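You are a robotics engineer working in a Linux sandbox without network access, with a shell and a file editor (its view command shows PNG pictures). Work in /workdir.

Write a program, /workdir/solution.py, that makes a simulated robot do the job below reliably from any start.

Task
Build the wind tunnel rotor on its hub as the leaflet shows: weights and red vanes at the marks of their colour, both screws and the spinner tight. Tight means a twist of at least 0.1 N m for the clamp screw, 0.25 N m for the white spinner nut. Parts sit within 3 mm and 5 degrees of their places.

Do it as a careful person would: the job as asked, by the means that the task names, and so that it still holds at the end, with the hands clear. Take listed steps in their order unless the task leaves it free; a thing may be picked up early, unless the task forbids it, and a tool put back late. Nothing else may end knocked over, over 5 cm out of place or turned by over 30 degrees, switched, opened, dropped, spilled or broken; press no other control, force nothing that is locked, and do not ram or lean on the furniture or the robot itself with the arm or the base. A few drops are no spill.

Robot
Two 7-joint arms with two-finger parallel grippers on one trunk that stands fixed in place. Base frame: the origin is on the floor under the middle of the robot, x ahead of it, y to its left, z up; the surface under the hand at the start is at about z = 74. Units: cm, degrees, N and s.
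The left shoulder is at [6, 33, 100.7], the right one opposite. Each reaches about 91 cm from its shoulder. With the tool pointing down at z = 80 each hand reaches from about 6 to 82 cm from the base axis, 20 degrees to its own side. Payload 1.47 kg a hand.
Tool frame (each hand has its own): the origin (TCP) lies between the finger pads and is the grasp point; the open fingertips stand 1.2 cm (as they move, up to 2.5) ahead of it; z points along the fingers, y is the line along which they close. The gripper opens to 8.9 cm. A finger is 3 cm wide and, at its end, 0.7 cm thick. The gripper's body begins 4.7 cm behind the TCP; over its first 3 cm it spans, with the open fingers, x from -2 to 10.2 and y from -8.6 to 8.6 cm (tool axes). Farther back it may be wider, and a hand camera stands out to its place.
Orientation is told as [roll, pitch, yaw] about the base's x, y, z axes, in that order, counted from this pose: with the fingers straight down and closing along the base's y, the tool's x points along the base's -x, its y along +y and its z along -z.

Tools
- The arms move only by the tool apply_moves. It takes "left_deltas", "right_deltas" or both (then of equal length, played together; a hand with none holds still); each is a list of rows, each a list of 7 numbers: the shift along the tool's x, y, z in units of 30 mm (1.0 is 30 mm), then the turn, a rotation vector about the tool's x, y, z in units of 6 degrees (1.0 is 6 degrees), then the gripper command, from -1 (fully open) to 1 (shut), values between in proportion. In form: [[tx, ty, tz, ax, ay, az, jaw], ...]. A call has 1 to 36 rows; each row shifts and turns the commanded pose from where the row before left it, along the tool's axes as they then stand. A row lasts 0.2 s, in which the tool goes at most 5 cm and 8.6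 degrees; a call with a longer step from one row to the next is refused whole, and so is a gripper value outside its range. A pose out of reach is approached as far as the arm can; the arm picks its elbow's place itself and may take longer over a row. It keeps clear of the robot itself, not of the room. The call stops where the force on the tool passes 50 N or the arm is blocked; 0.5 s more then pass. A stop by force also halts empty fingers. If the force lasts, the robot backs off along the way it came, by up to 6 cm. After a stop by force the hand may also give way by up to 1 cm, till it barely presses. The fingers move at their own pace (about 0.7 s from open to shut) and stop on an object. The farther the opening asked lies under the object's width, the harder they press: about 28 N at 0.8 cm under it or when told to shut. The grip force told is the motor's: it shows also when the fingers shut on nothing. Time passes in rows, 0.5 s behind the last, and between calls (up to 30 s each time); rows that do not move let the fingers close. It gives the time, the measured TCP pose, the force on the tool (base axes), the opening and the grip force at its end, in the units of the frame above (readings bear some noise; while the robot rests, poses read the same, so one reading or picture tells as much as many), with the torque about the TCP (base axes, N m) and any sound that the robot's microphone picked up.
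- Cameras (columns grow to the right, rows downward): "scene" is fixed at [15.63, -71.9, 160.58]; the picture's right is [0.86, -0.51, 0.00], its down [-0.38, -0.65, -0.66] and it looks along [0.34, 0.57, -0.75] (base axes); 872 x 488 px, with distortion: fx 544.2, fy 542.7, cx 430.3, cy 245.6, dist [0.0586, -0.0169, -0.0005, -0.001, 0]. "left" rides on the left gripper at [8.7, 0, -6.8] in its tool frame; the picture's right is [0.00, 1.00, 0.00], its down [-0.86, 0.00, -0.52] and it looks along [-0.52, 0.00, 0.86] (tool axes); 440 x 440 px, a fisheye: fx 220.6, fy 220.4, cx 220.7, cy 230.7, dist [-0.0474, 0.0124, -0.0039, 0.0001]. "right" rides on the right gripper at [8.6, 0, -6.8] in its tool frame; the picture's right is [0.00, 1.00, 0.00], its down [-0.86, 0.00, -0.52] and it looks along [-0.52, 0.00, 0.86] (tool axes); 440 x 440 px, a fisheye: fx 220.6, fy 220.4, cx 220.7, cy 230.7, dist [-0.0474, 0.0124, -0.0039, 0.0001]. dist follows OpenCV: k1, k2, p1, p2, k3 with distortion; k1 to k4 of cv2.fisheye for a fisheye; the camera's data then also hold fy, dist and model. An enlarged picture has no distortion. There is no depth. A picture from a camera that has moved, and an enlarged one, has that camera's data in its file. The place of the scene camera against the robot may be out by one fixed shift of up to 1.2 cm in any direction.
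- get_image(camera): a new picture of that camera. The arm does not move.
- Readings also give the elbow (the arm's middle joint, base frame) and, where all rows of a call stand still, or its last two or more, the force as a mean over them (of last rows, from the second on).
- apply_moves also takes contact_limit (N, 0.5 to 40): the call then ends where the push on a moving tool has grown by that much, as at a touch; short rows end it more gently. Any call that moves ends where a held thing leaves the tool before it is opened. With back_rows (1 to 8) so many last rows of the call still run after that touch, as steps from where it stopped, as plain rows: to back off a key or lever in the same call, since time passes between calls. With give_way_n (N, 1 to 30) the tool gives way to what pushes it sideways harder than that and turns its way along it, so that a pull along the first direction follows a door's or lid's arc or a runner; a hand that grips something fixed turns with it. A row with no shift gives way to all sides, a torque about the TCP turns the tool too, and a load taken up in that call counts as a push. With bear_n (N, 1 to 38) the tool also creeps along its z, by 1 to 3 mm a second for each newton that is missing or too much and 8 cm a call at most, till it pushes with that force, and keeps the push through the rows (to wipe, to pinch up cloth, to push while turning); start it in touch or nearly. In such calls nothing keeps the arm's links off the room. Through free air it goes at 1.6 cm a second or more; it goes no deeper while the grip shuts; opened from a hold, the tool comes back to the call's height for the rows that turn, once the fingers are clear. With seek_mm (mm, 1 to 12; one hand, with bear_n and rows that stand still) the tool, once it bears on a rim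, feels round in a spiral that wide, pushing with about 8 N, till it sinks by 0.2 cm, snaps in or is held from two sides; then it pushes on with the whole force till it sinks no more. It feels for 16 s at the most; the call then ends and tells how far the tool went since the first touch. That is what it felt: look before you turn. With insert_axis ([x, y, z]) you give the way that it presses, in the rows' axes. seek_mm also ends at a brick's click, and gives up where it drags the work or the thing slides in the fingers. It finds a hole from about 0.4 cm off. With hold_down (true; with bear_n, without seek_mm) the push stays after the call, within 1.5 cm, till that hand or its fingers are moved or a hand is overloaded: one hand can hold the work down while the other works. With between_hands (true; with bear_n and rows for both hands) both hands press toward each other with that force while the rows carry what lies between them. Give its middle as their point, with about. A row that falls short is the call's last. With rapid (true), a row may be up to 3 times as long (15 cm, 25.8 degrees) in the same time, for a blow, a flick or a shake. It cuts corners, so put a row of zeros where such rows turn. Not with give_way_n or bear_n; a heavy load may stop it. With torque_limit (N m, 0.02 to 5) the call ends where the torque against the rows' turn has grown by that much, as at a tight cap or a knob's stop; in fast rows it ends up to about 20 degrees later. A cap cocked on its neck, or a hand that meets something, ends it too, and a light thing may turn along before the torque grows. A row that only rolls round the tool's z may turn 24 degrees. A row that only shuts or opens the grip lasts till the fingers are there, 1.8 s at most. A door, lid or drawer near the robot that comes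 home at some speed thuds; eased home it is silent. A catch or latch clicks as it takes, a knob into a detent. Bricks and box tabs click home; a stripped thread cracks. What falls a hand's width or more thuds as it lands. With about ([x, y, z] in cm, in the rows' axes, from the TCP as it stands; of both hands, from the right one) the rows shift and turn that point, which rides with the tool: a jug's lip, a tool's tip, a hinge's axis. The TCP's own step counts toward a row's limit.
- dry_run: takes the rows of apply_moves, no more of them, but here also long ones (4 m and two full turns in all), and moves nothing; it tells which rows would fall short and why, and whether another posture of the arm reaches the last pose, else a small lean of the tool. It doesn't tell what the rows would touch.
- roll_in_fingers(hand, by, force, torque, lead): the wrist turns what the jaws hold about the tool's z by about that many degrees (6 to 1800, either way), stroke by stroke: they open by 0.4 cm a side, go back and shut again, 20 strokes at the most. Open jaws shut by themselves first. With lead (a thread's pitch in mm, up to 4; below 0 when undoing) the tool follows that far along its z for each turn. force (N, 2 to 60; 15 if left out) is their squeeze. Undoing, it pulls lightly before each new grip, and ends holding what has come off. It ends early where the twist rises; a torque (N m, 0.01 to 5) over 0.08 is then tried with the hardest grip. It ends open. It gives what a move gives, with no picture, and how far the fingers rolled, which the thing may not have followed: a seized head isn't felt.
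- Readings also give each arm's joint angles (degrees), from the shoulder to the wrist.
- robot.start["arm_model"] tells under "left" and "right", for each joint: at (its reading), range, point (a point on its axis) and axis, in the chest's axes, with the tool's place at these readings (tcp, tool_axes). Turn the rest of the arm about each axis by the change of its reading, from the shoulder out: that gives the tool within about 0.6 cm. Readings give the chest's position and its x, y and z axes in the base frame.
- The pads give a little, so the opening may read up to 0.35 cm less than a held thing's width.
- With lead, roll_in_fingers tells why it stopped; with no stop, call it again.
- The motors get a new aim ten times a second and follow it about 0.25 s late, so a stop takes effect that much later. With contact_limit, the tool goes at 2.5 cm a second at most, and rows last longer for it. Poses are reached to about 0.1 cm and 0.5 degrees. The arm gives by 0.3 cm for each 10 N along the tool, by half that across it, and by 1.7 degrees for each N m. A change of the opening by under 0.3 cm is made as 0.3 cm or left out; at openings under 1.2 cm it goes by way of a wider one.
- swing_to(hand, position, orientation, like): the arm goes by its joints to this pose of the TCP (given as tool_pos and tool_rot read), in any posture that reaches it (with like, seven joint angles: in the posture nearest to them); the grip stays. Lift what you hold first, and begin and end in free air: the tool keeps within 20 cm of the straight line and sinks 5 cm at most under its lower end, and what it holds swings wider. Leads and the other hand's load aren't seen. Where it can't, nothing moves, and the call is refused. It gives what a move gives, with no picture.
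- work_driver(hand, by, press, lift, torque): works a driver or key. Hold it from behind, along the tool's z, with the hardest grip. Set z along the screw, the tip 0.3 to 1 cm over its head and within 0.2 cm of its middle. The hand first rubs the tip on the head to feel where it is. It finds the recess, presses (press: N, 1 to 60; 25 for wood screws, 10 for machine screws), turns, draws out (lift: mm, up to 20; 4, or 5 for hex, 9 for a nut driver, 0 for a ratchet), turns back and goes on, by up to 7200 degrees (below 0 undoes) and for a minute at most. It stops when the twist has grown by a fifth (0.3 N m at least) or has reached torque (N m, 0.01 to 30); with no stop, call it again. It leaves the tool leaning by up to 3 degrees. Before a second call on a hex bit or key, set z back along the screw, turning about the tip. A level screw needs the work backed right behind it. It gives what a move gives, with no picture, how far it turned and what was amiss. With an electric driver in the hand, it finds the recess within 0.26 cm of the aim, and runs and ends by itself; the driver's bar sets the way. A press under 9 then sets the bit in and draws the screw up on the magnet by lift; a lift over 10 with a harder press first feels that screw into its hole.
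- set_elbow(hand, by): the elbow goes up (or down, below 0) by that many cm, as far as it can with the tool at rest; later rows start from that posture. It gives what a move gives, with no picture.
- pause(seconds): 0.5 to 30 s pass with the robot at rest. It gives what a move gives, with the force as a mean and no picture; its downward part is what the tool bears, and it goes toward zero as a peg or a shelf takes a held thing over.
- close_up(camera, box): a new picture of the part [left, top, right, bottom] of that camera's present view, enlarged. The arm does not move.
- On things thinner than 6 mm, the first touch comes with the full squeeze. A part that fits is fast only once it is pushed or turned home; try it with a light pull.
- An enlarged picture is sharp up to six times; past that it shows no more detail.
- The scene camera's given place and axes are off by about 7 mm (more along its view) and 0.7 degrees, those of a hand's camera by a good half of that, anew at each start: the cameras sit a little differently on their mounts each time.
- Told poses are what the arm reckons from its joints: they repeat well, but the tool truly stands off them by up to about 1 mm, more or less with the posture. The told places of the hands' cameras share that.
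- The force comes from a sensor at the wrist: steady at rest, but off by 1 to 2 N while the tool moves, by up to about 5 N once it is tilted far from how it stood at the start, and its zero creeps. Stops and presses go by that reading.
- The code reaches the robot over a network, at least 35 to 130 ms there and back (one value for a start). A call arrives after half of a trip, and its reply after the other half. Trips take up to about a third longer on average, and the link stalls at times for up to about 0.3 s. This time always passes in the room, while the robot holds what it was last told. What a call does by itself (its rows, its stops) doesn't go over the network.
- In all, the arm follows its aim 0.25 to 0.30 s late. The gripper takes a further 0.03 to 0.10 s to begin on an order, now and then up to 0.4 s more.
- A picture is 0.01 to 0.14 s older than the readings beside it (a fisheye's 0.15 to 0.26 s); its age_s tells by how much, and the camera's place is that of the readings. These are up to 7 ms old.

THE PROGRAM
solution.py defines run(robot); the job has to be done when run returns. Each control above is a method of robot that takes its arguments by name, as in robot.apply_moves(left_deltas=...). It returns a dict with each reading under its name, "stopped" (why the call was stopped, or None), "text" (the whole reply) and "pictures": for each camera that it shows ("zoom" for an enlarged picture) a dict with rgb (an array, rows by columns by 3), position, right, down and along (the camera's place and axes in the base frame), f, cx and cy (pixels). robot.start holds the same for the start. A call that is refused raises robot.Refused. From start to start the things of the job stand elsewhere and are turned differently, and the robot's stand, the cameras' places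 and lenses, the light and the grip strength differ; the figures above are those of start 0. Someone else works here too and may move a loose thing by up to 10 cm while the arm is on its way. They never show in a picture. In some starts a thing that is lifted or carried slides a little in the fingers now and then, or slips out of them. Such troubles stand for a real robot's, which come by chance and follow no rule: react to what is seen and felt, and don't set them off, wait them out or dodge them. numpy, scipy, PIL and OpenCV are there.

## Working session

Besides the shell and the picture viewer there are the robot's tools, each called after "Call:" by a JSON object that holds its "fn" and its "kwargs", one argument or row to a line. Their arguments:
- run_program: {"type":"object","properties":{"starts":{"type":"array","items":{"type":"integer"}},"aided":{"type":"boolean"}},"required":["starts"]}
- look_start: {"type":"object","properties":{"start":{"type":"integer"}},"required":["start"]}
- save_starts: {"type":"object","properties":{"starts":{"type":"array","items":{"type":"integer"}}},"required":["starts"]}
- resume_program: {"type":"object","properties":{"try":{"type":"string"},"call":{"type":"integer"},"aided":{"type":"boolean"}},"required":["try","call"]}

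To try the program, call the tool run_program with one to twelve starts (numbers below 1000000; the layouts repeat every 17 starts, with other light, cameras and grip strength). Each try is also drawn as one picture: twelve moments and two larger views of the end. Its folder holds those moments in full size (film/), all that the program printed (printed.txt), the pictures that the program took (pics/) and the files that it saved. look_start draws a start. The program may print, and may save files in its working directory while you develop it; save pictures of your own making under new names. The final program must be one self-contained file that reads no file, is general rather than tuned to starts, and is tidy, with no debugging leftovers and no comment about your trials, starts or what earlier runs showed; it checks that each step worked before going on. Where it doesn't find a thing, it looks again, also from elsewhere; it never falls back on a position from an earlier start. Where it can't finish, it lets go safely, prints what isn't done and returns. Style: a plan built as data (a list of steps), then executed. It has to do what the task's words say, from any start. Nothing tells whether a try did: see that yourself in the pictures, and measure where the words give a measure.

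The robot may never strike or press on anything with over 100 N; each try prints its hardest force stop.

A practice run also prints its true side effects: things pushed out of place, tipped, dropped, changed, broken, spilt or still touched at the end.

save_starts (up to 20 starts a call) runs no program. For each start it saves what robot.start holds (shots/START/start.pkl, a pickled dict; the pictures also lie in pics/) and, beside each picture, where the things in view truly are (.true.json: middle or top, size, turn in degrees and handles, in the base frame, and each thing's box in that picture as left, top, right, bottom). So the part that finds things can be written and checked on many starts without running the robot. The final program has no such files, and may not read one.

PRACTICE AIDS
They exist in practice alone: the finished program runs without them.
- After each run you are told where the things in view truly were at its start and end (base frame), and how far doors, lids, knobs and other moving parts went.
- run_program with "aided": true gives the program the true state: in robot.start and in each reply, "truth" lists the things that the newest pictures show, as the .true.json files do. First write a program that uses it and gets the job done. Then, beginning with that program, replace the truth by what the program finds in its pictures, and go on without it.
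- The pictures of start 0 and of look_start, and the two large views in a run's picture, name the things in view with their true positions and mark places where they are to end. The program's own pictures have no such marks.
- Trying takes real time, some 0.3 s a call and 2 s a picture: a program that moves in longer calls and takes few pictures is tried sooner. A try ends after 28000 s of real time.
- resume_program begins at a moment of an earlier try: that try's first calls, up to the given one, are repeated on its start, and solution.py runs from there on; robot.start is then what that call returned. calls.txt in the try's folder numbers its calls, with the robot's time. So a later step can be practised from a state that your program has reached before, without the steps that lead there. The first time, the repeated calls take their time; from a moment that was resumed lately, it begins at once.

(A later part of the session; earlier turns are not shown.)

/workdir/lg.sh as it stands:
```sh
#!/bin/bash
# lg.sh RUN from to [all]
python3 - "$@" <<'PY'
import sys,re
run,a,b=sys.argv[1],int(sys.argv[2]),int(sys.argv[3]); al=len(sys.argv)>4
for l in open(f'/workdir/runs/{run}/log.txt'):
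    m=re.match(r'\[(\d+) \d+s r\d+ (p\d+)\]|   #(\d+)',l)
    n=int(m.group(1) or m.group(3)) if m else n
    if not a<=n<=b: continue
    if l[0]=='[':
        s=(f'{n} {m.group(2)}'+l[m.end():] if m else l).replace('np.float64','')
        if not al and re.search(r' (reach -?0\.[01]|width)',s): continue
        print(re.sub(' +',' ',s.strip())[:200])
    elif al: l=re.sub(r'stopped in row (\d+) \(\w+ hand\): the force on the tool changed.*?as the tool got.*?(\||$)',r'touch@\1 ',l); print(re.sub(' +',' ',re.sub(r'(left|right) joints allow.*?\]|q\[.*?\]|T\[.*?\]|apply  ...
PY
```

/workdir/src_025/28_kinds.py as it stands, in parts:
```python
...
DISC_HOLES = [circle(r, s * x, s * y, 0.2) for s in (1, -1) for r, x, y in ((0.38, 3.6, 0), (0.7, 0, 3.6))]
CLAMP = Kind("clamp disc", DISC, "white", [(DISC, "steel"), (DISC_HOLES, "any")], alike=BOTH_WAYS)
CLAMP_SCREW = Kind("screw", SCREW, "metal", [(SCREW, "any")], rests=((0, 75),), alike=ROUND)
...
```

View /workdir/v/a.png

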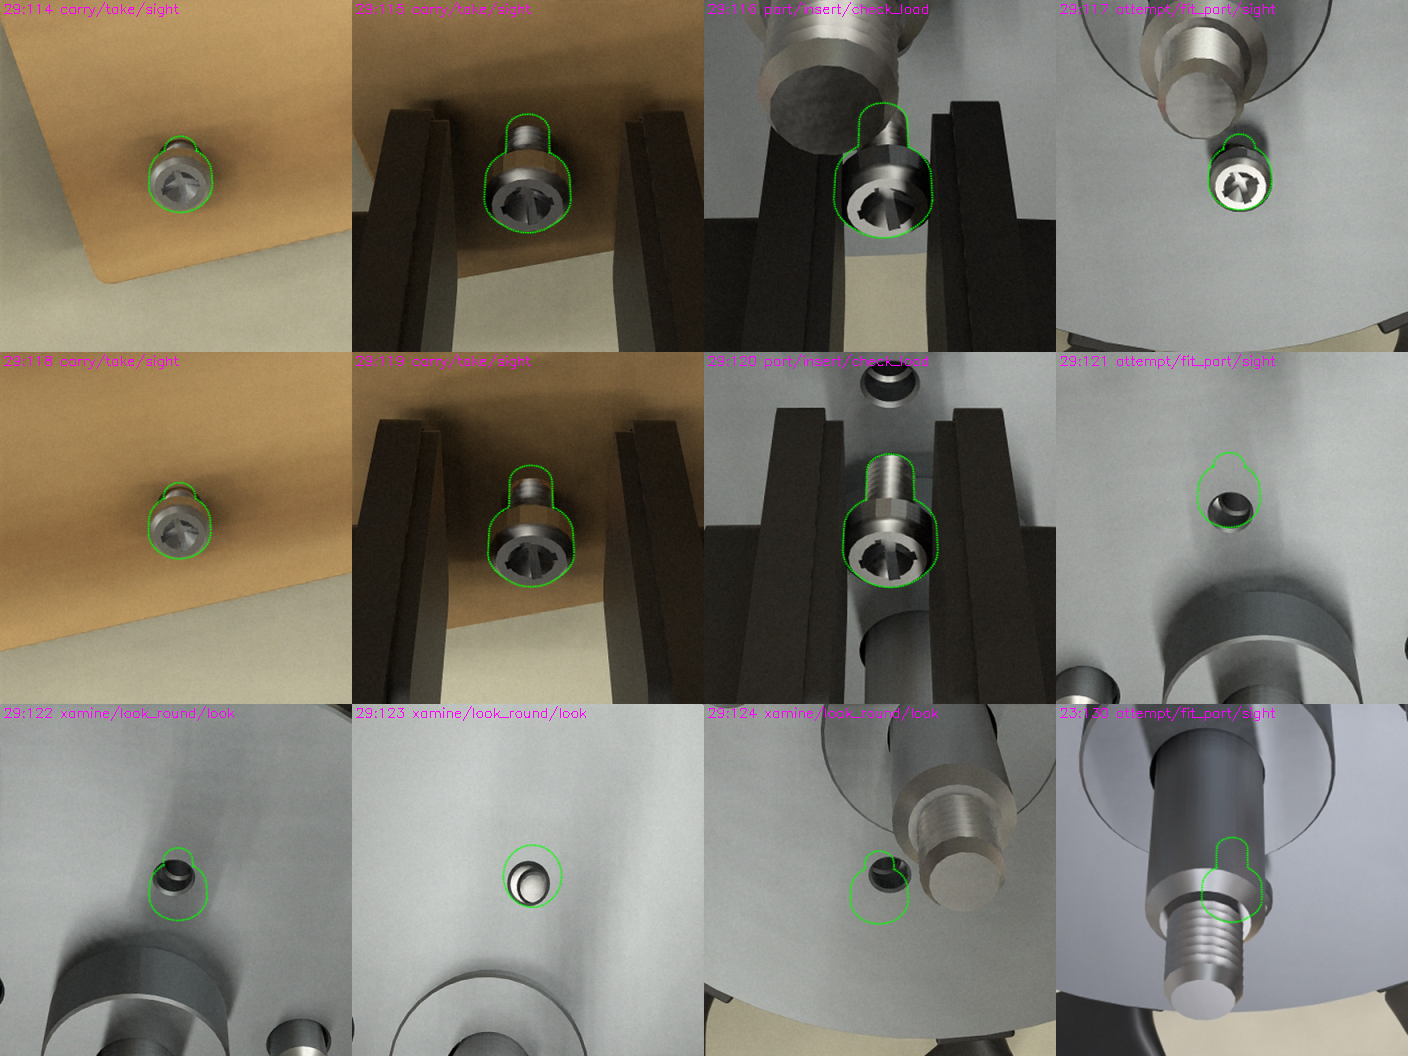

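```bash
cd /workdir && for d in runs/02[145]*; do [ -f $d/log.txt ] && grep -h "insert screw" $d/log.txt | sed -E 's/^\[[^]]*\] insert screw //; s/ +/ /g' | tr '\n' ';' | sed "s/^/${d:5} /; s/$/\n/"; done; echo; for d in runs/025*; do echo -n "${d:9} "; grep -hE "insert clamp|\] (pushed|height clamp)" $d/log.txt | awk '/insert clamp/{f=1} f' | sed -E 's/^\[[^]]*\] //; s/clamp disc//; s/\[.*//' | tr '\n' ' '; echo; done
```

```text
021_start0 -0.01 [-0.2 0.2 0.8] [0.02 0.03];-0.01 [0.7 0.5 0.6] [0.05 0.03];
021_start10 -0.03 [0.5 0.3 0. ] [-0.01 0.02];0.01 [-0.8 0.2 1.3] [ 0. -0.05];
021_start12 0.05 [0.1 0. 0.5] [ 0.01 -0.05];-0.00 [-0.1 -0.1 0.5] [-0.01 0. ];
024_start11 0.01 [-0.3 0.7 0.4] [0.01 0.1 ];0.39 [-1.1 0.7 -0.2] [-0.03 0.04];0.38 [-2.7 1.9 -0.3] [0.15 0.1 ];-0.18 [-0.4 0.5 0.2] [0.01 0.22];
024_start13 -0.00 [ 0.1 -0.6 -0.2] [-0.04 -0.09];-0.03 [1.2 0.3 0.5] [0.05 0.02];
024_start15 0.06 [ 0.8 -0.5 0.7] [ 0.08 -0.07];0.05 [ 0.8 -0.1 0.9] [ 0.09 -0. ];
024_start16 0.05 [0. 0.5 1.6] [-0.01 0.13];-0.01 [-0.2 0.1 1.4] [0.02 0.09];
024_start3 0.12 [-0.3 -0.1 -0.2] [0.01 0.02];0.07 [ 0.1 0. -0.3] [-0.03 0.07];
024_start6 0.05 [ 1.1 -0.4 0.2] [ 0.06 -0.09];0.05 [0.1 0.6 1.6] [0.04 0.03];
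024_start7 0.08 [ 0.6 0.3 -0.2] [ 0.04 -0.02];0.10 [0.7 0.3 0.2] [ 0.07 -0.05];
024_start8 0.13 [-0.1 -0.3 0.5] [-0.04 0.01];0.08 [ 0.3 -1.1 -0.2] [-0.05 -0. ];
025_start17 0.03 [ 0.3 -0.5 0.1] [0. 0.01];0.06 [ 0.9 -0.9 -0.3] [ 0.03 -0.03];
025_start18 -0.08 [-0.2 0.3 0.8] [0.03 0.06];0.02 [-0.2 -0.2 0.8] [0.05 0.02];
025_start19 0.01 [ 1.6 -0.3 -1.1] [-0.05 -0.03];0.09 [-0.2 -1.2 0.8] [-0.05 0.01];
025_start22 0.11 [-0.3 0.9 1.2] [-0.01 -0.07];0.14 [-0.1 0.2 0.9] [ 0.04 -0.03];
025_start23 -0.05 [0.2 0. 0.7] [-0.04 0.05];0.02 [-0.3 1.2 -0.5] [-0.05 -0.08];
025_start24 0.04 [0.2 1.2 0.6] [-0.04 0.21];0.03 [ 0.8 0.1 -1.5] [-0.05 0.04];
025_start25 0.00 [ 0.6 -0.5 0. ] [ 0.02 -0.07];0.11 [ 0.8 -0.8 0. ] [-0.02 0.02];
025_start26 0.00 [-0.3 0.1 -0.2] [-0. -0.01];0.03 [ 0. 0.1 -0.1] [-0.03 0.02];
025_start27 -0.11 [-0.2 0.6 1.6] [0.01 0.06];0.05 [ 0.4 -0.1 0.3] [0.06 0.02];
025_start29 0.21 [-0.1 0.2 0.4] [-0.04 0.07];-0.05 [-0.2 0.7 -3.7] [-0.07 0.09];
025_start30 0.08 [-0.2 0.4 0.6] [ 0.04 -0.02];-0.02 [ 0.4 -0.4 0.5] [0.02 0.03];

start17 insert  0.08  height  -0.07 
start18 insert  0.11  height  -0.07 
start19 insert  1.19  insert  0.02  height  0.06 
start22 insert  0.29  pushed 0.16 height  0.04 
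start23 insert  4.83  insert  0.03  height  0.03 
start24 insert  1.10  insert  0.06  height  -0.04 
start25 insert  4.71  insert  0.09  height  -0.06 pushed 0.10 
start26 insert  0.10  height  0.01 
start27 insert  1.18  insert  0.00  height  -0.15 
start29 insert  0.16  height  0.05 
start30 insert  4.87  insert  -0.13  height  -0.00 
start31 
```

```bash
cd /workdir && grep -h "\] stock" runs/025*/log.txt | sed -E 's/^\[[^]]*\] stock //; s/:0\././g; s/stand.*spinn//' ; ./lg.sh 025_start19 731 790 | head -20; grep -h "examined" runs/02[45]*/log.txt | sed -E 's/^\[[^]]*\] examined //; s/\[.*\]//' | awk '{k=$1; q=$NF; if (q+0>0) a[k]=a[k]" "int(q*100)} END{for(k in a) print k,substr(a[k],1,400)}'
```

```text
.81 blue .83 blue .73 brass.83 brass.56 dowel.65 dowel.71 screw.65 screw.62
.85 blue .96 blue .69 brass.57 brass.77 dowel.68 dowel.69 screw.75 screw.72
.80 dowel.65 screw.74 screw.74
.78 blue .81 blue .53 brass.84 brass.66 dowel.59 dowel.83 screw.64 screw.83
.87 blue .85 blue .79 brass.93 brass.56 dowel.77 dowel.74 screw.68 screw.84
.76 blue .92 blue .53 brass.52 brass.57 dowel.75 dowel.80 screw.55 screw.81
.82 blue .87 blue .59 brass.80 brass.68 dowel.77 dowel.65 screw.75 screw.80
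.87 blue .66 blue .52 brass.97 brass.68 dowel.78 dowel.78 screw.68 screw.92
.77 blue .95 blue .90 brass.98 brass.71 dowel.70 dowel.67 screw.78 screw.75
.80 blue .75 blue .57 brass.92 brass.55 dowel.80 dowel.67 screw.68 screw.64
.87 blue .62 blue .54 brass.78 brass.55 dowel.80 dowel.69 screw.59 screw.56
.77 screw.29
.61 screw.51
.85 screw.29
.69 blue .68 blue .54 brass.85 brass.49 dowel.73 dowel.91 screw.73 screw.62
.81 blue .65 blue .62 dowel.81 dowel.57 screw.63 screw.88
.82 brass.36 brass.25 dowel.75 dowel.63 screw.64 screw.75
731 p160 examined screw [43.46 27.98 75.9 ] [-2.36 -2.84 -0.2 ] 75.35 0.15
740 p163 examined screw [39.58 18.96 74.46] [-0.15 0.3 0. ] 75.00 0.92
740 p163 route screw [39.44 19.26 74.46] [('left', 0.58, (0.3)), ('right', 1.08, 4.3)]
742 p164 sight screw [-0.01 0.02] 0.02 0.92
744 p165 sight screw [-0.05 0.05] 0.40 1.00
750 p167 handover [ 0.02 -0.02 -0.04] [-0.03 0.48 0.08] 0.99
758 p168 load [-0.03 0.06 -0.05] 0.00 1.00
763 p168 insert screw 0.09 [-0.2 -1.2 0.8] [-0.05 0.01]
766 p169 sight screw [-0.1 0.15] 0.15 0.93
766 p169 STEP tighten screw 1
776 p172 examined driver [ 66.14 -32.83 85.55] [-0.05 -0.02 0. ] 0.00 0.82
776 p172 route driver [ 66.09 -32.85 85.55] [('right', 4.2, (6.3)), ('left', 4.2, 0.2)]
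780 p173 sight driver [ 0.01 -0.17] 1.03 0.63
782 p174 sight driver [0.02 0.16] 3.66 0.61
788 p176 handover [-0.12 -0.11 -0.25] [ 0.43 -0.14 -0.46] 0.57
driver  71 6 16 17 16 14 15 16 16 16 15 17 17 17 17 17 18 17 14 16 16 17 16 15 16 18 16 17 17 14 17 18 15 16 17 17 16 16 16 15 17 17 17 17 17 17 17 17 16 17 18 16 17 18 17 16 16 16 17 17 16 16 16 17 15 17 15 16 16 16 16 18 16 66 86 75 70 14 13 63 59 79 92 82 83 88 91 84 81 89 76
dowel  44 94 36 77 2
red  92 67 93 90 87 92 82 88 94 92 88 89 84 41 44 80 79 86 86 92 88
yellow  86 71
spinner  80 83
clamp  73 81 81 74 75 88 90 78 77 78 88 76 76 73 74 75 78 74 77 76 81 76 77 76 79 88 85 76 79 77 82 79 82 81 84
screw  92 77 90 85 88 85 84 82 90 89 94 86 90 90 83 86 76 37 32 68 33 31 63 37 75 34 15 92 78 94 93 91 86 83 82 85 22 19 46 31 19 35 52 45 40 33 26 81 56 88
black  74 72 67 82 64 87 72 81 93 90 79 91 89 83 83 81 78 43 83 75 79 80 81 80 80 79 84 83 95 72 72 83 69 79 70 91 77 73 70 80 74 84 74 82 89 86 77 95 86 77 75 92 85 72 80 74 74 93 70 82 82 74 84 89 90 86 47 50 48 49 49 49
blue  77
green  80 99 94
brass  73 70 65 78 96 73 82 50 71 48
```

```bash
cd /workdir; ls; wc -l src/*.py; cat build.sh mk.sh; ls runs | tail -20
```

```text
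__pycache__
an.py
ba0.pkl
ba0.py
base0.py
build.sh
data
dev.py
e1.py
ed.py
exp
fitshape.py
fv.py
lg.sh
meas.py
meas2.py
mk.sh
mm.sh
mock.py
mont.py
mos2.py
mosaic.py
o1.txt
o2.txt
pics
pk.py
runs
sh.py
shots
solution.py
src
src_020
src_021
src_024
src_025
src_old
start0
t1.py
t10.py
t11.py
t12.py
t13.py
t14.py
t15.py
t16.py
t17.py
t2.py
t20.py
t21.py
t22.py
t23.py
t24.py
t25.py
t26.py
t27.py
t28.py
t29.py
t3.py
t30.py
t31.py
t32.py
t4.py
t5.py
t6.py
t7.py
t7.sh
t8.py
t9.py
top.py
v
   235 src/10_core.py
   265 src/20_fit.py
    92 src/25_models.py
   133 src/27_world.py
    64 src/28_kinds.py
   250 src/30_arm.py
   213 src/40_find.py
   120 src/45_grips.py
   294 src/50_cell.py
   167 src/55_routes.py
   237 src/60_handling.py
   257 src/70_job.py
  2327 total
#!/bin/bash
# build.sh [experiment]  -> solution.py
cd /workdir
if [ -n "$1" ]; then cat src/*.py exp/common.py exp/$1.py > solution.py; else cat src/*.py > solution.py; fi
python3 -m py_compile solution.py && echo built $(wc -l < solution.py)
#!/bin/bash
# mk.sh [RESUME] [STOP] [MAXT] [exp]
cd /workdir; e=${4:-full}
r=None; s=None; [ -n "$1" ] && r="'$1'"; [ -n "$2" ] && s="'$2'"
sed -i "1s/.*/RESUME=$r; STOP=$s; MAXT=${3:-6}/" exp/$e.py; ./build.sh $e
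024_start15
024_start16
024_start2
024_start3
024_start5
024_start6
024_start7
024_start8
025_start17
025_start18
025_start19
025_start22
025_start23
025_start24
025_start25
025_start26
025_start27
025_start29
025_start30
025_start31
```

```bash
cd /workdir; cat src/10_core.py src/20_fit.py
```

```text
import contextlib
import functools
import itertools
import math
from collections import Counter, namedtuple
from dataclasses import dataclass, replace

import cv2
import numpy as np
from scipy import ndimage
from scipy.optimize import least_squares
from scipy.spatial import ConvexHull
from scipy.spatial.transform import Rotation

# ---------------------------------------------------------------- geometry
# Lengths are in cm, angles in degrees. A pose is a 4 x 4 matrix.

DOWN = np.diag([-1.0, 1.0, -1.0])      # the tool's axes at orientation [0, 0, 0]
EX, EY, EZ = np.eye(3)


def unit(v):
    v = np.asarray(v, float)
    return v / max(np.linalg.norm(v), 1e-12)


def norm(v):
    return float(np.linalg.norm(v))


def wrap(angle, period=360.0):
    return (angle + period / 2) % period - period / 2


def heading(v):
    return math.degrees(math.atan2(v[1], v[0]))


def ray(angle, length=1.0):
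    a = math.radians(angle)
    return np.array([math.cos(a) * length, math.sin(a) * length, 0.0])


def rotm(rotvec):
    """The matrix of a rotation vector given in degrees."""
    return cv2.Rodrigues(np.radians(np.asarray(rotvec, float)))[0]


def rotv(matrix):
    return Rotation.from_matrix(matrix[:3, :3]).as_rotvec(degrees=True)


def pose(p=(0, 0, 0), r=None):
    m = np.eye(4)
    m[:3, 3] = p
    if r is not None:
        m[:3, :3] = r
    return m


def shift(x=0.0, y=0.0, z=0.0):
    return pose((x, y, z))


def turn(x=0.0, y=0.0, z=0.0):
    return pose(r=rotm((x, y, z)))


def inv(m):
    return pose(-m[:3, :3].T @ m[:3, 3], m[:3, :3].T)


def put(m, points):
    return np.asarray(points, float) @ m[:3, :3].T + m[:3, 3]


def moved(m, step):
    return pose(m[:3, 3] + step, m[:3, :3])


def at_height(m, z):
    return pose((m[0, 3], m[1, 3], z), m[:3, :3])


def upright(p, yaw):
    """The tool pointing straight down; its camera stands on the side yaw + 180."""
    return pose(p, rotm((0, 0, yaw)) @ DOWN)


def tilt_of(m, axis=EZ):
    return math.degrees(math.acos(np.clip(m[:3, 2] @ axis, -1, 1)))


def yaw_of(m):
    return heading(m[:3, 0])


def align(a, b):
    """The smallest rotation that takes direction a to direction b."""
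    a, b = unit(a), unit(b)
    axis = np.cross(a, b)
    return rotm(unit(axis) * math.degrees(math.atan2(norm(axis), a @ b)))


def gap(a, b):
    """Distance and angle between two poses."""
    return norm(a[:3, 3] - b[:3, 3]), norm(rotv(a[:3, :3].T @ b[:3, :3]))


def between(a, b, share):
    return pose(a[:3, 3] * (1 - share) + b[:3, 3] * share, a[:3, :3] @ rotm(rotv(inv(a) @ b) * share))


class Trouble(Exception):
    """A step did not work out."""


class Lost(Trouble):
    """A thing is not where it was taken to be."""


# -------------------------------------------------------------- kinematics

class Chain:
    """An arm's joints, for judging reach and for choosing which way to turn the wrist."""

    def __init__(self, model, chest):
        self.at = np.array(model["at"], float)
        self.limits = np.array(model["range"], float)
        self.points = put(chest, model["point"])
        self.axes = np.array([unit(chest[:3, :3] @ a) for a in model["axis"]])
        axes = Rotation.from_matrix(np.array(model["tool_axes"]).T).as_matrix()
        self.tool = chest @ pose(model["tcp"], axes)
        self.shoulder = self.points[0]
        self.sense = self.axes[0][2]

    def forward(self, q):
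        """The tool's pose, and a point and the axis of each joint."""
        r, t = np.eye(3), np.zeros(3)
        points, axes = np.empty((7, 3)), np.empty((7, 3))
        for i in range(7):
            points[i], axes[i] = r @ self.points[i] + t, r @ self.axes[i]
            r = rotm(axes[i] * (q[i] - self.at[i])) @ r
            t = points[i] - r @ self.points[i]
        return pose(t, r) @ self.tool, points, axes

    def may_reach(self, goal):
        return norm(put(goal, (0, 0, -20)) - self.shoulder) < 74

    def toward(self, q, goal, wish=np.zeros(7), free=True):
        """Joint angles that bring the tool nearer to the goal, and how far it was from there.

        The free joints turn as little as can be, but for that part of the wish that leaves the tool at rest.
        """
        now, points, axes = self.forward(q)
        error = np.r_[(goal[:3, 3] - now[:3, 3]) / 30, np.radians(rotv(goal[:3, :3] @ now[:3, :3].T))]
        jac = np.vstack([np.cross(axes, now[:3, 3] - points).T / 30, axes.T]) * free
        change = wish + jac.T @ np.linalg.solve(jac @ jac.T + 2e-4 * np.eye(6), np.degrees(error) - jac @ wish)
        q = q + change * min(1.0, 25 / max(np.abs(change).max(), 1e-9))
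        q[3] = np.clip(q[3], 26.0, 172.0)      # the elbow, between stretched and folded
        return q, norm(error)

    def track(self, q, path):
        """The joint angles at each pose of a path on which the arm sets out with these."""
        for where in path:
            for _ in range(4):
                wanted, _ = self.toward(q, where)
                q = np.clip(wanted, *self.limits.T)
                q, error = self.toward(q, where, free=q == wanted)
                if error < 0.02:
                    break
            yield q

    def solve(self, goal, margin=6.0):
        """Joint angles for this pose with the elbow up, or None if it is out of easy reach."""
        if not self.may_reach(goal):
            return None
        q = np.array([self.sense * heading(put(goal, (0, 0, -20)) - self.shoulder), 10, 0, 95, 0, 70, 0], float)
        now, _, axes = self.forward(q)
        q[6] = heading(now[:3, :3].T @ align(goal[:3, 2], now[:3, 2]) @ goal[:3, 0]) * np.sign(axes[6] @ now[:3, 2])
        for step in range(39):
            q, error = self.toward(q, goal, q * (0, 0, -0.5, 0, -0.075, 0, 0) * (step < 11))
            if step > 11 and error < 1e-3:
                q[6] = wrap(q[6])
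                inside = (q[:6] > self.limits[:6, 0] + margin) & (q[:6] < self.limits[:6, 1] - margin)
                return q if inside.all() and q[3] < 168 else None
        return None

    def forearm(self, q):
        """The forearm's pose: its origin is in the wrist, z points to the elbow, and the wrist bends about y."""
        _, points, axes = self.forward(q)
        back = -self.sense * axes[4]
        return pose(points[5], np.column_stack([np.cross(axes[5], back), axes[5], back]))


# ----------------------------------------------------------------- cameras

class View:
    """An enlarged picture with the place and the lens of its camera."""

    def __init__(self, picture, fix=None):
        self.rgb = picture["rgb"]
        axes = np.column_stack([picture["right"], picture["down"], picture["along"]])
        self.told = pose(picture["position"], Rotation.from_matrix(axes).as_matrix())
        self.f = np.array([picture["f"], picture.get("fy", picture["f"])], float)
        self.centre = np.array([picture["cx"], picture["cy"]], float)
        self.size = np.array(self.rgb.shape[1::-1])
        self.balance = np.ones(3, np.float32)
        self.fingers = []
        self.correct(np.eye(4) if fix is None else fix)

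    def correct(self, fix):
        self.pose = self.told @ fix
        self.eye = self.pose[:3, 3]

    def project(self, points, camera=None):
        camera = self.pose if camera is None else camera
        c = (np.asarray(points, float) - camera[:3, 3]) @ camera[:3, :3]
        return c[..., :2] / np.maximum(c[..., 2:], 0.3) * self.f + self.centre

    def rays(self, pixels):
        xy = (np.asarray(pixels, float) - self.centre) / self.f
        c = np.concatenate([xy, np.ones_like(xy[..., :1])], -1) @ self.pose[:3, :3].T
        return c / np.linalg.norm(c, axis=-1, keepdims=True)

    def at_height(self, pixels, z):
        d = self.rays(pixels)
        return self.eye + d * (z - self.eye[2]) / np.minimum(d[..., 2:], -1e-3)

    def scale(self, point):
        """Pixels per cm at a point."""
        return self.f[0] / max((point - self.eye) @ self.pose[:3, 2], 2.0)

    def shows(self, pixels, border=0):
        return ((pixels >= border) & (pixels <= self.size - 1 - border)).all(-1)


# ------------------------------------------------------------------ shapes
# A shape is a list of convex pieces, each given by its corners.

def box(x0, x1, y0, y1, z0, z1):
    return np.array(list(itertools.product((x0, x1), (y0, y1), (z0, z1))), float)


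def soft_box(x0, x1, y0, y1, z0, z1, edge):
    """A box with rounded edges."""
    ball = np.array([unit(v) for v in itertools.product((-1, 0, 1), repeat=3) if any(v)])
    core = box(x0 + edge, x1 - edge, y0 + edge, y1 - edge, z0 + edge, z1 - edge)
    outward = np.sign(core - core.mean(0))
    return np.vstack([c + edge * ball[(ball * s >= 0).all(1)] for c, s in zip(core, outward)])


def lathe(*profile, sides=32):
    """A body of revolution about z, from (radius, z) pairs."""
    circle = np.array([ray(360 * k / sides) for k in range(sides)])
    return np.vstack([circle * r + z * EZ for r, z in profile])


def hull_of(pixels):
    return cv2.convexHull(pixels.astype(np.float32), returnPoints=False)[:, 0]


def depth_inside(polygon, pixels):
    """How far each pixel lies inside a convex polygon; below 0 outside."""
    edges = np.roll(polygon, -1, 0) - polygon
    out = np.c_[edges[:, 1], -edges[:, 0]] / np.maximum(np.linalg.norm(edges, axis=1), 1e-9)[:, None]
    return ((polygon * out).sum(1) - pixels @ out.T).min(1)


def silhouette(view, pieces, scale=1.0):
    """The mask of these pieces (in the base frame) in a view."""
    mask = np.zeros(np.round(view.size[::-1] * scale).astype(int), np.uint8)
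    for piece in pieces:
        pixels = np.clip((view.project(piece) + 0.5) * scale - 0.5, -4000, 4000)
        cv2.fillConvexPoly(mask, np.round(pixels[hull_of(pixels)] * 16).astype(np.int32), 1, shift=4)
    return mask


def placed(where, shape):
    return [put(where, piece) for piece in shape]


def outline(view, shape, where, spacing):
    """Points on a shape's outline (in its own frame) and their outward normals in the picture."""
    polygons, points, normals, owner = [], [], [], []
    for i, piece in enumerate(shape):
        pixels = view.project(put(where, piece))
        ring = hull_of(pixels)
        polygons.append(pixels[ring])
        ring = np.r_[ring, ring[0]]
        edges = np.diff(pixels[ring], axis=0)
        lengths = np.maximum(np.linalg.norm(edges, axis=1), 1e-9)
        way = np.r_[0, np.cumsum(lengths)]
        at = np.arange(spacing / 2, way[-1], max(spacing, way[-1] / 600))
        k = np.searchsorted(way, at) - 1
        share = ((at - way[k]) / lengths[k])[:, None]
        points.append(piece[ring[k]] * (1 - share) + piece[ring[k + 1]] * share)
        normals.append(np.c_[edges[k, 1], -edges[k, 0]] / lengths[k, None])
        owner.append(np.full(len(k), i))
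    points, normals, owner = np.vstack(points), np.vstack(normals), np.concatenate(owner)
    beside = view.project(put(where, points)) + 1.5 * normals
    free = np.ones(len(points), bool)
    for i, polygon in enumerate(polygons):
        if len(shape) > 1 and len(polygon) > 2:
            free &= (owner == i) | (depth_inside(polygon, beside) < 0)
    return points[free], normals[free]


def sample(image, pixels):
    pixels = np.asarray(pixels, np.float32)
    grid = pixels if pixels.ndim == 3 else pixels[None]
    values = cv2.remap(image, grid[..., 0], grid[..., 1], cv2.INTER_LINEAR,
                       borderMode=cv2.BORDER_REPLICATE)
    return values if pixels.ndim == 3 else values[0]


# ----------------------------------------------------------------- colours

def ramp(x, low, high):
    return np.clip((x - low) / (high - low), 0, 1)


def white_balance(views):
    """The gains that make the bench grey in these views of one camera."""
    colours = []
    for view in views:
        small = cv2.resize(view.rgb, (110, 110), interpolation=cv2.INTER_AREA).astype(np.float32)
        grey = small.mean(-1)
        even = cv2.morphologyEx(grey, cv2.MORPH_GRADIENT, np.ones((5, 5))) < 0.1 * grey + 1
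        colours.append(np.median(small[even & (grey > 0.65 * np.percentile(grey[even], 90))], 0))
    return np.median([c[1] / c for c in colours], 0).astype(np.float32)


# How much a pixel is of each colour, from its redness r and blueness b (logarithms of
# their ratio to green) and from its lightness against the bench's.
COLOURS = {
    "red": lambda r, b, light: ramp(r, 0.2, 0.75) * ramp(b + 0.3 * r, -0.12, 0.0),
    "orange": lambda r, b, light: ramp(r, 0.3, 0.52) * ramp(b + 0.3 * r, 0.0, -0.1),
    "green": lambda r, b, light: ramp(r, -0.1, -0.42) * ramp(b, 0.05, -0.05),
    "blue": lambda r, b, light: ramp(b - r, 0.3, 0.95),
    "yellow": lambda r, b, light: ramp(b + 1.7 * np.abs(r), -0.02, -0.2) * ramp(light, 0.1, 0.2),
    "wood": lambda r, b, light: (ramp(r - b, 0.1, 0.32) * ramp(r, 0.5, 0.38)
                                 * ramp(b + 1.7 * r, -0.2, -0.05) * ramp(b + 0.3 * r, 0.0, -0.05)),
    "steel": lambda r, b, light: ramp(b - r / 2, 0.025, 0.14) * ramp(b - r, 0.5, 0.35),
    "white": lambda r, b, light: ramp(b - r / 2, 0.02, 0.06) * ramp(b - r, 0.4, 0.3) * ramp(light, 0.45, 0.65),
    "black": lambda r, b, light: (ramp(light - 1.5 * np.clip(b, 0, 0.12), 0.65, 0.25)
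                                  * ramp(r - b, 0.3, 0.05) * ramp(b - r, 0.5, 0.3)),
    "vivid": lambda r, b, light: ramp(np.abs(r - b + 0.15), 0.1, 0.9),
    "not bench": lambda r, b, light: 1 - ramp(np.hypot(r, b), 0.11, 0.06) * ramp(light, 0.42, 0.6),
}


@functools.lru_cache(maxsize=3)
def tints(view):
    """A view's balanced picture, with the redness, blueness and lightness of each pixel."""
    rgb = cv2.GaussianBlur(view.rgb.astype(np.float32), (0, 0), 0.8) * view.balance
    r, g, b = cv2.split(cv2.log(rgb + 12))
    r, b, light = r - g, b - g, sum(cv2.split(rgb)) / 3
    bench = light[(r * r + b * b < 0.04 ** 2) & (light > 70) & (light < 240)]
    level = np.percentile(bench[::7], 60) if len(bench) > 3000 else 170.0
    return rgb, r, b, light / float(level)


@functools.lru_cache(maxsize=48)
def channel(view, name):
    """An image in which things of this colour are high.

    "any" keeps all three colours. "metal" is what glints or is darker than its surroundings.
    "clutter" is neither bench nor wood. "print" is where thin dark lines lie close together on a light ground.
    """
    rgb, r, b, light = tints(view)

    def closed(image, cm, operation=cv2.MORPH_CLOSE):
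        side = 2 * max(2, int(cm / 2 * view.scale(view.at_height(view.size / 2, BENCH)))) + 1
        return cv2.morphologyEx(image, operation, np.ones((side, side)))
    if name == "any":
        return rgb / 200
    if name == "metal":
        white = COLOURS["white"](r, b, light)
        glint = white - closed(closed(white, 2.5), 2.5, cv2.MORPH_OPEN)
        return np.maximum(ramp(light / (closed(light, 2) + 0.01), 0.85, 0.6), glint)
    if name == "clutter":
        return COLOURS["not bench"](r, b, light) * (1 - COLOURS["wood"](r, b, light))
    if name == "print":
        ground = closed(light, 0.5)
        lines = ramp(light / (ground + 0.01), 0.94, 0.88) * ramp(ground, 0.45, 0.6) * ramp(np.hypot(r, b), 0.16, 0.1)
        return closed(closed(lines, 5), 5, cv2.MORPH_OPEN)
    return COLOURS[name](r, b, light).astype(np.float32)


# ---------------------------------------------------------- fitting shapes

def edge_strength(view, colour, pixels, normals, offsets):
    """How sharply the colour falls off along each normal, at each offset."""
    profile = sample(channel(view, colour), pixels[:, None] + normals[:, None] * offsets[None, :, None])
    slope = -ndimage.gaussian_filter1d(profile, 1.6, axis=1, order=1) * 8
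    return np.linalg.norm(slope, axis=2) if slope.ndim == 3 else slope


def visible_outline(view, shape, where, fingers, hide):
    spacing = float(np.clip(0.12 * view.scale(where[:3, 3]), 3, 6))
    points, normals = outline(view, shape, where, spacing)
    pixels = view.project(put(where, points))
    keep = view.shows(pixels, 3)
    if keep.any():
        keep &= sample(fingers, pixels) == 0
        for thing in hide:
            keep &= ~thing.hides(put(where, points), view.eye)
    return points[keep], pixels[keep], normals[keep]


def best_shift(view, traces, reach):
    """The shift in the picture, within reach pixels, at which these outlines meet most edges."""
    step = max(1.0, reach / 22)
    line = np.arange(-reach, reach + step / 2, step)
    shifts = np.stack(np.meshgrid(line, line), -1).reshape(-1, 2)
    total = np.zeros(len(shifts))
    thin = max(1, sum(len(t[2]) for t in traces) // 150)
    for colour, _, pixels, normals in traces:
        image = cv2.GaussianBlur(channel(view, colour), (0, 0), step * 0.6)
        at = pixels[::thin, None] + shifts[None]
        across = normals[::thin, None] * (1 + step * 0.7)
        fall = sample(image, at - across) - sample(image, at + across)
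        fall = np.linalg.norm(fall, axis=2) if fall.ndim == 3 else fall
        total += np.tanh(np.maximum(fall, 0) / 0.2).sum(0)
    return shifts[np.argmax(total * (1 - 0.1 * (shifts ** 2).sum(1) / reach ** 2))]


def find_edges(view, colour, pixels, normals, reach):
    """The nearest clear edge along each normal, and whether there is one."""
    offsets = np.arange(-reach - 3, reach + 3.1, 0.5)
    strength = edge_strength(view, colour, pixels, normals, offsets)
    before, here, after = strength[:, 4:-6], strength[:, 5:-5], strength[:, 6:-4]
    offsets = offsets[5:-5]
    merit = np.where((here >= before) & (here >= after), np.sqrt(np.maximum(here, 0)), 0)
    k = np.argmax(merit * np.exp(-0.6 * (offsets / reach) ** 2), 1)
    i = np.arange(len(k))
    bend = np.minimum(before[i, k] - 2 * here[i, k] + after[i, k], -1e-6)
    offset = offsets[k] + 0.25 * np.clip((before[i, k] - after[i, k]) / bend, -1, 1)
    return pixels + normals * offset[:, None], merit[i, k] ** 2 > 0.055


def fit(views, features, guess, freedom, reach=0.3, search=0.0, hide=(), axes=None, arm=None):
    """Moves a model till its outlines lie on the edges in the views.

    features: (shape, colour) pairs. freedom: how far the guess may be off along and about
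    the axes (the base's unless given). hide: things that may stand in the way.
    With arm, the mount of its camera is corrected as well.
    Returns the pose and the share of the outline that was found.
    """
    axes = np.eye(3) if axes is None else axes
    spread = np.r_[freedom, (0.5, 0.5, 0.7, 0.5, 0.5, 0.5) if arm else np.zeros(6)]
    free = np.flatnonzero(spread)
    x = np.zeros(12)
    if arm:
        x[6:] = np.r_[arm.fix[:3, 3], rotv(arm.fix)]
    masks = [cv2.dilate(silhouette(v, v.fingers), np.ones((7, 7), np.uint8)) for v in views]

    def unpack(x):
        where = pose(guess[:3, 3] + axes @ x[:3], rotm(axes @ x[3:6]) @ guess[:3, :3])
        return where, pose(x[6:9], rotm(x[9:]))

    def misses(x, matches):
        where, fix = unpack(x)
        return np.concatenate([
            ((v.project(put(where, points), v.told @ fix if arm else None) - edges) * normals).sum(1) / scale
            for v, scale, points, edges, normals in matches])

    stages = ([search] if search else []) + [reach, reach * 0.7, reach * 0.45, reach * 0.3, 0.06]
    for stage, span in enumerate(stages):
        where, matches, count = unpack(x)[0], [], 0
        for view, mask in zip(views, masks):
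            scale = view.scale(where[:3, 3])
            traces = [(colour, *visible_outline(view, shape, where, mask, hide)) for shape, colour in features]
            traces = [t for t in traces if len(t[1])]
            searching = search and stage == 0 and traces
            offset = best_shift(view, traces, span * scale) if searching else None
            for colour, points, pixels, normals in traces:
                count += len(points)
                if searching:
                    matches.append((view, scale, points, pixels + offset, normals))
                else:
                    edges, ok = find_edges(view, colour, pixels, normals, max(span * scale, 2.0))
                    matches.append((view, scale, points[ok], edges[ok], normals[ok]))
        if sum(len(m[2]) for m in matches) < 6:
            return guess, 0.0
        noise = np.concatenate([np.full(len(m[2]), max(span / 4, 0.025, 0.6 / m[1])) for m in matches])
        for _ in range(3):
            miss = misses(x, matches)
            jac = np.array([(misses(x + 1e-3 * np.eye(12)[k], matches) - miss) / 1e-3 for k in free])
            weight = 0.2 / (noise ** 2 + miss ** 2)
            prior = 1 / spread[free] ** 2
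            if len(free):
                x[free] -= np.linalg.solve((jac * weight) @ jac.T + np.diag(prior),
                                           jac @ (weight * miss) + prior * x[free])
        if arm:
            arm.fix = unpack(x)[1]
            for view in views:
                view.correct(arm.fix)
    return unpack(x)[0], float((np.abs(misses(x, matches)) < 2.4 * noise).sum() / count)
```

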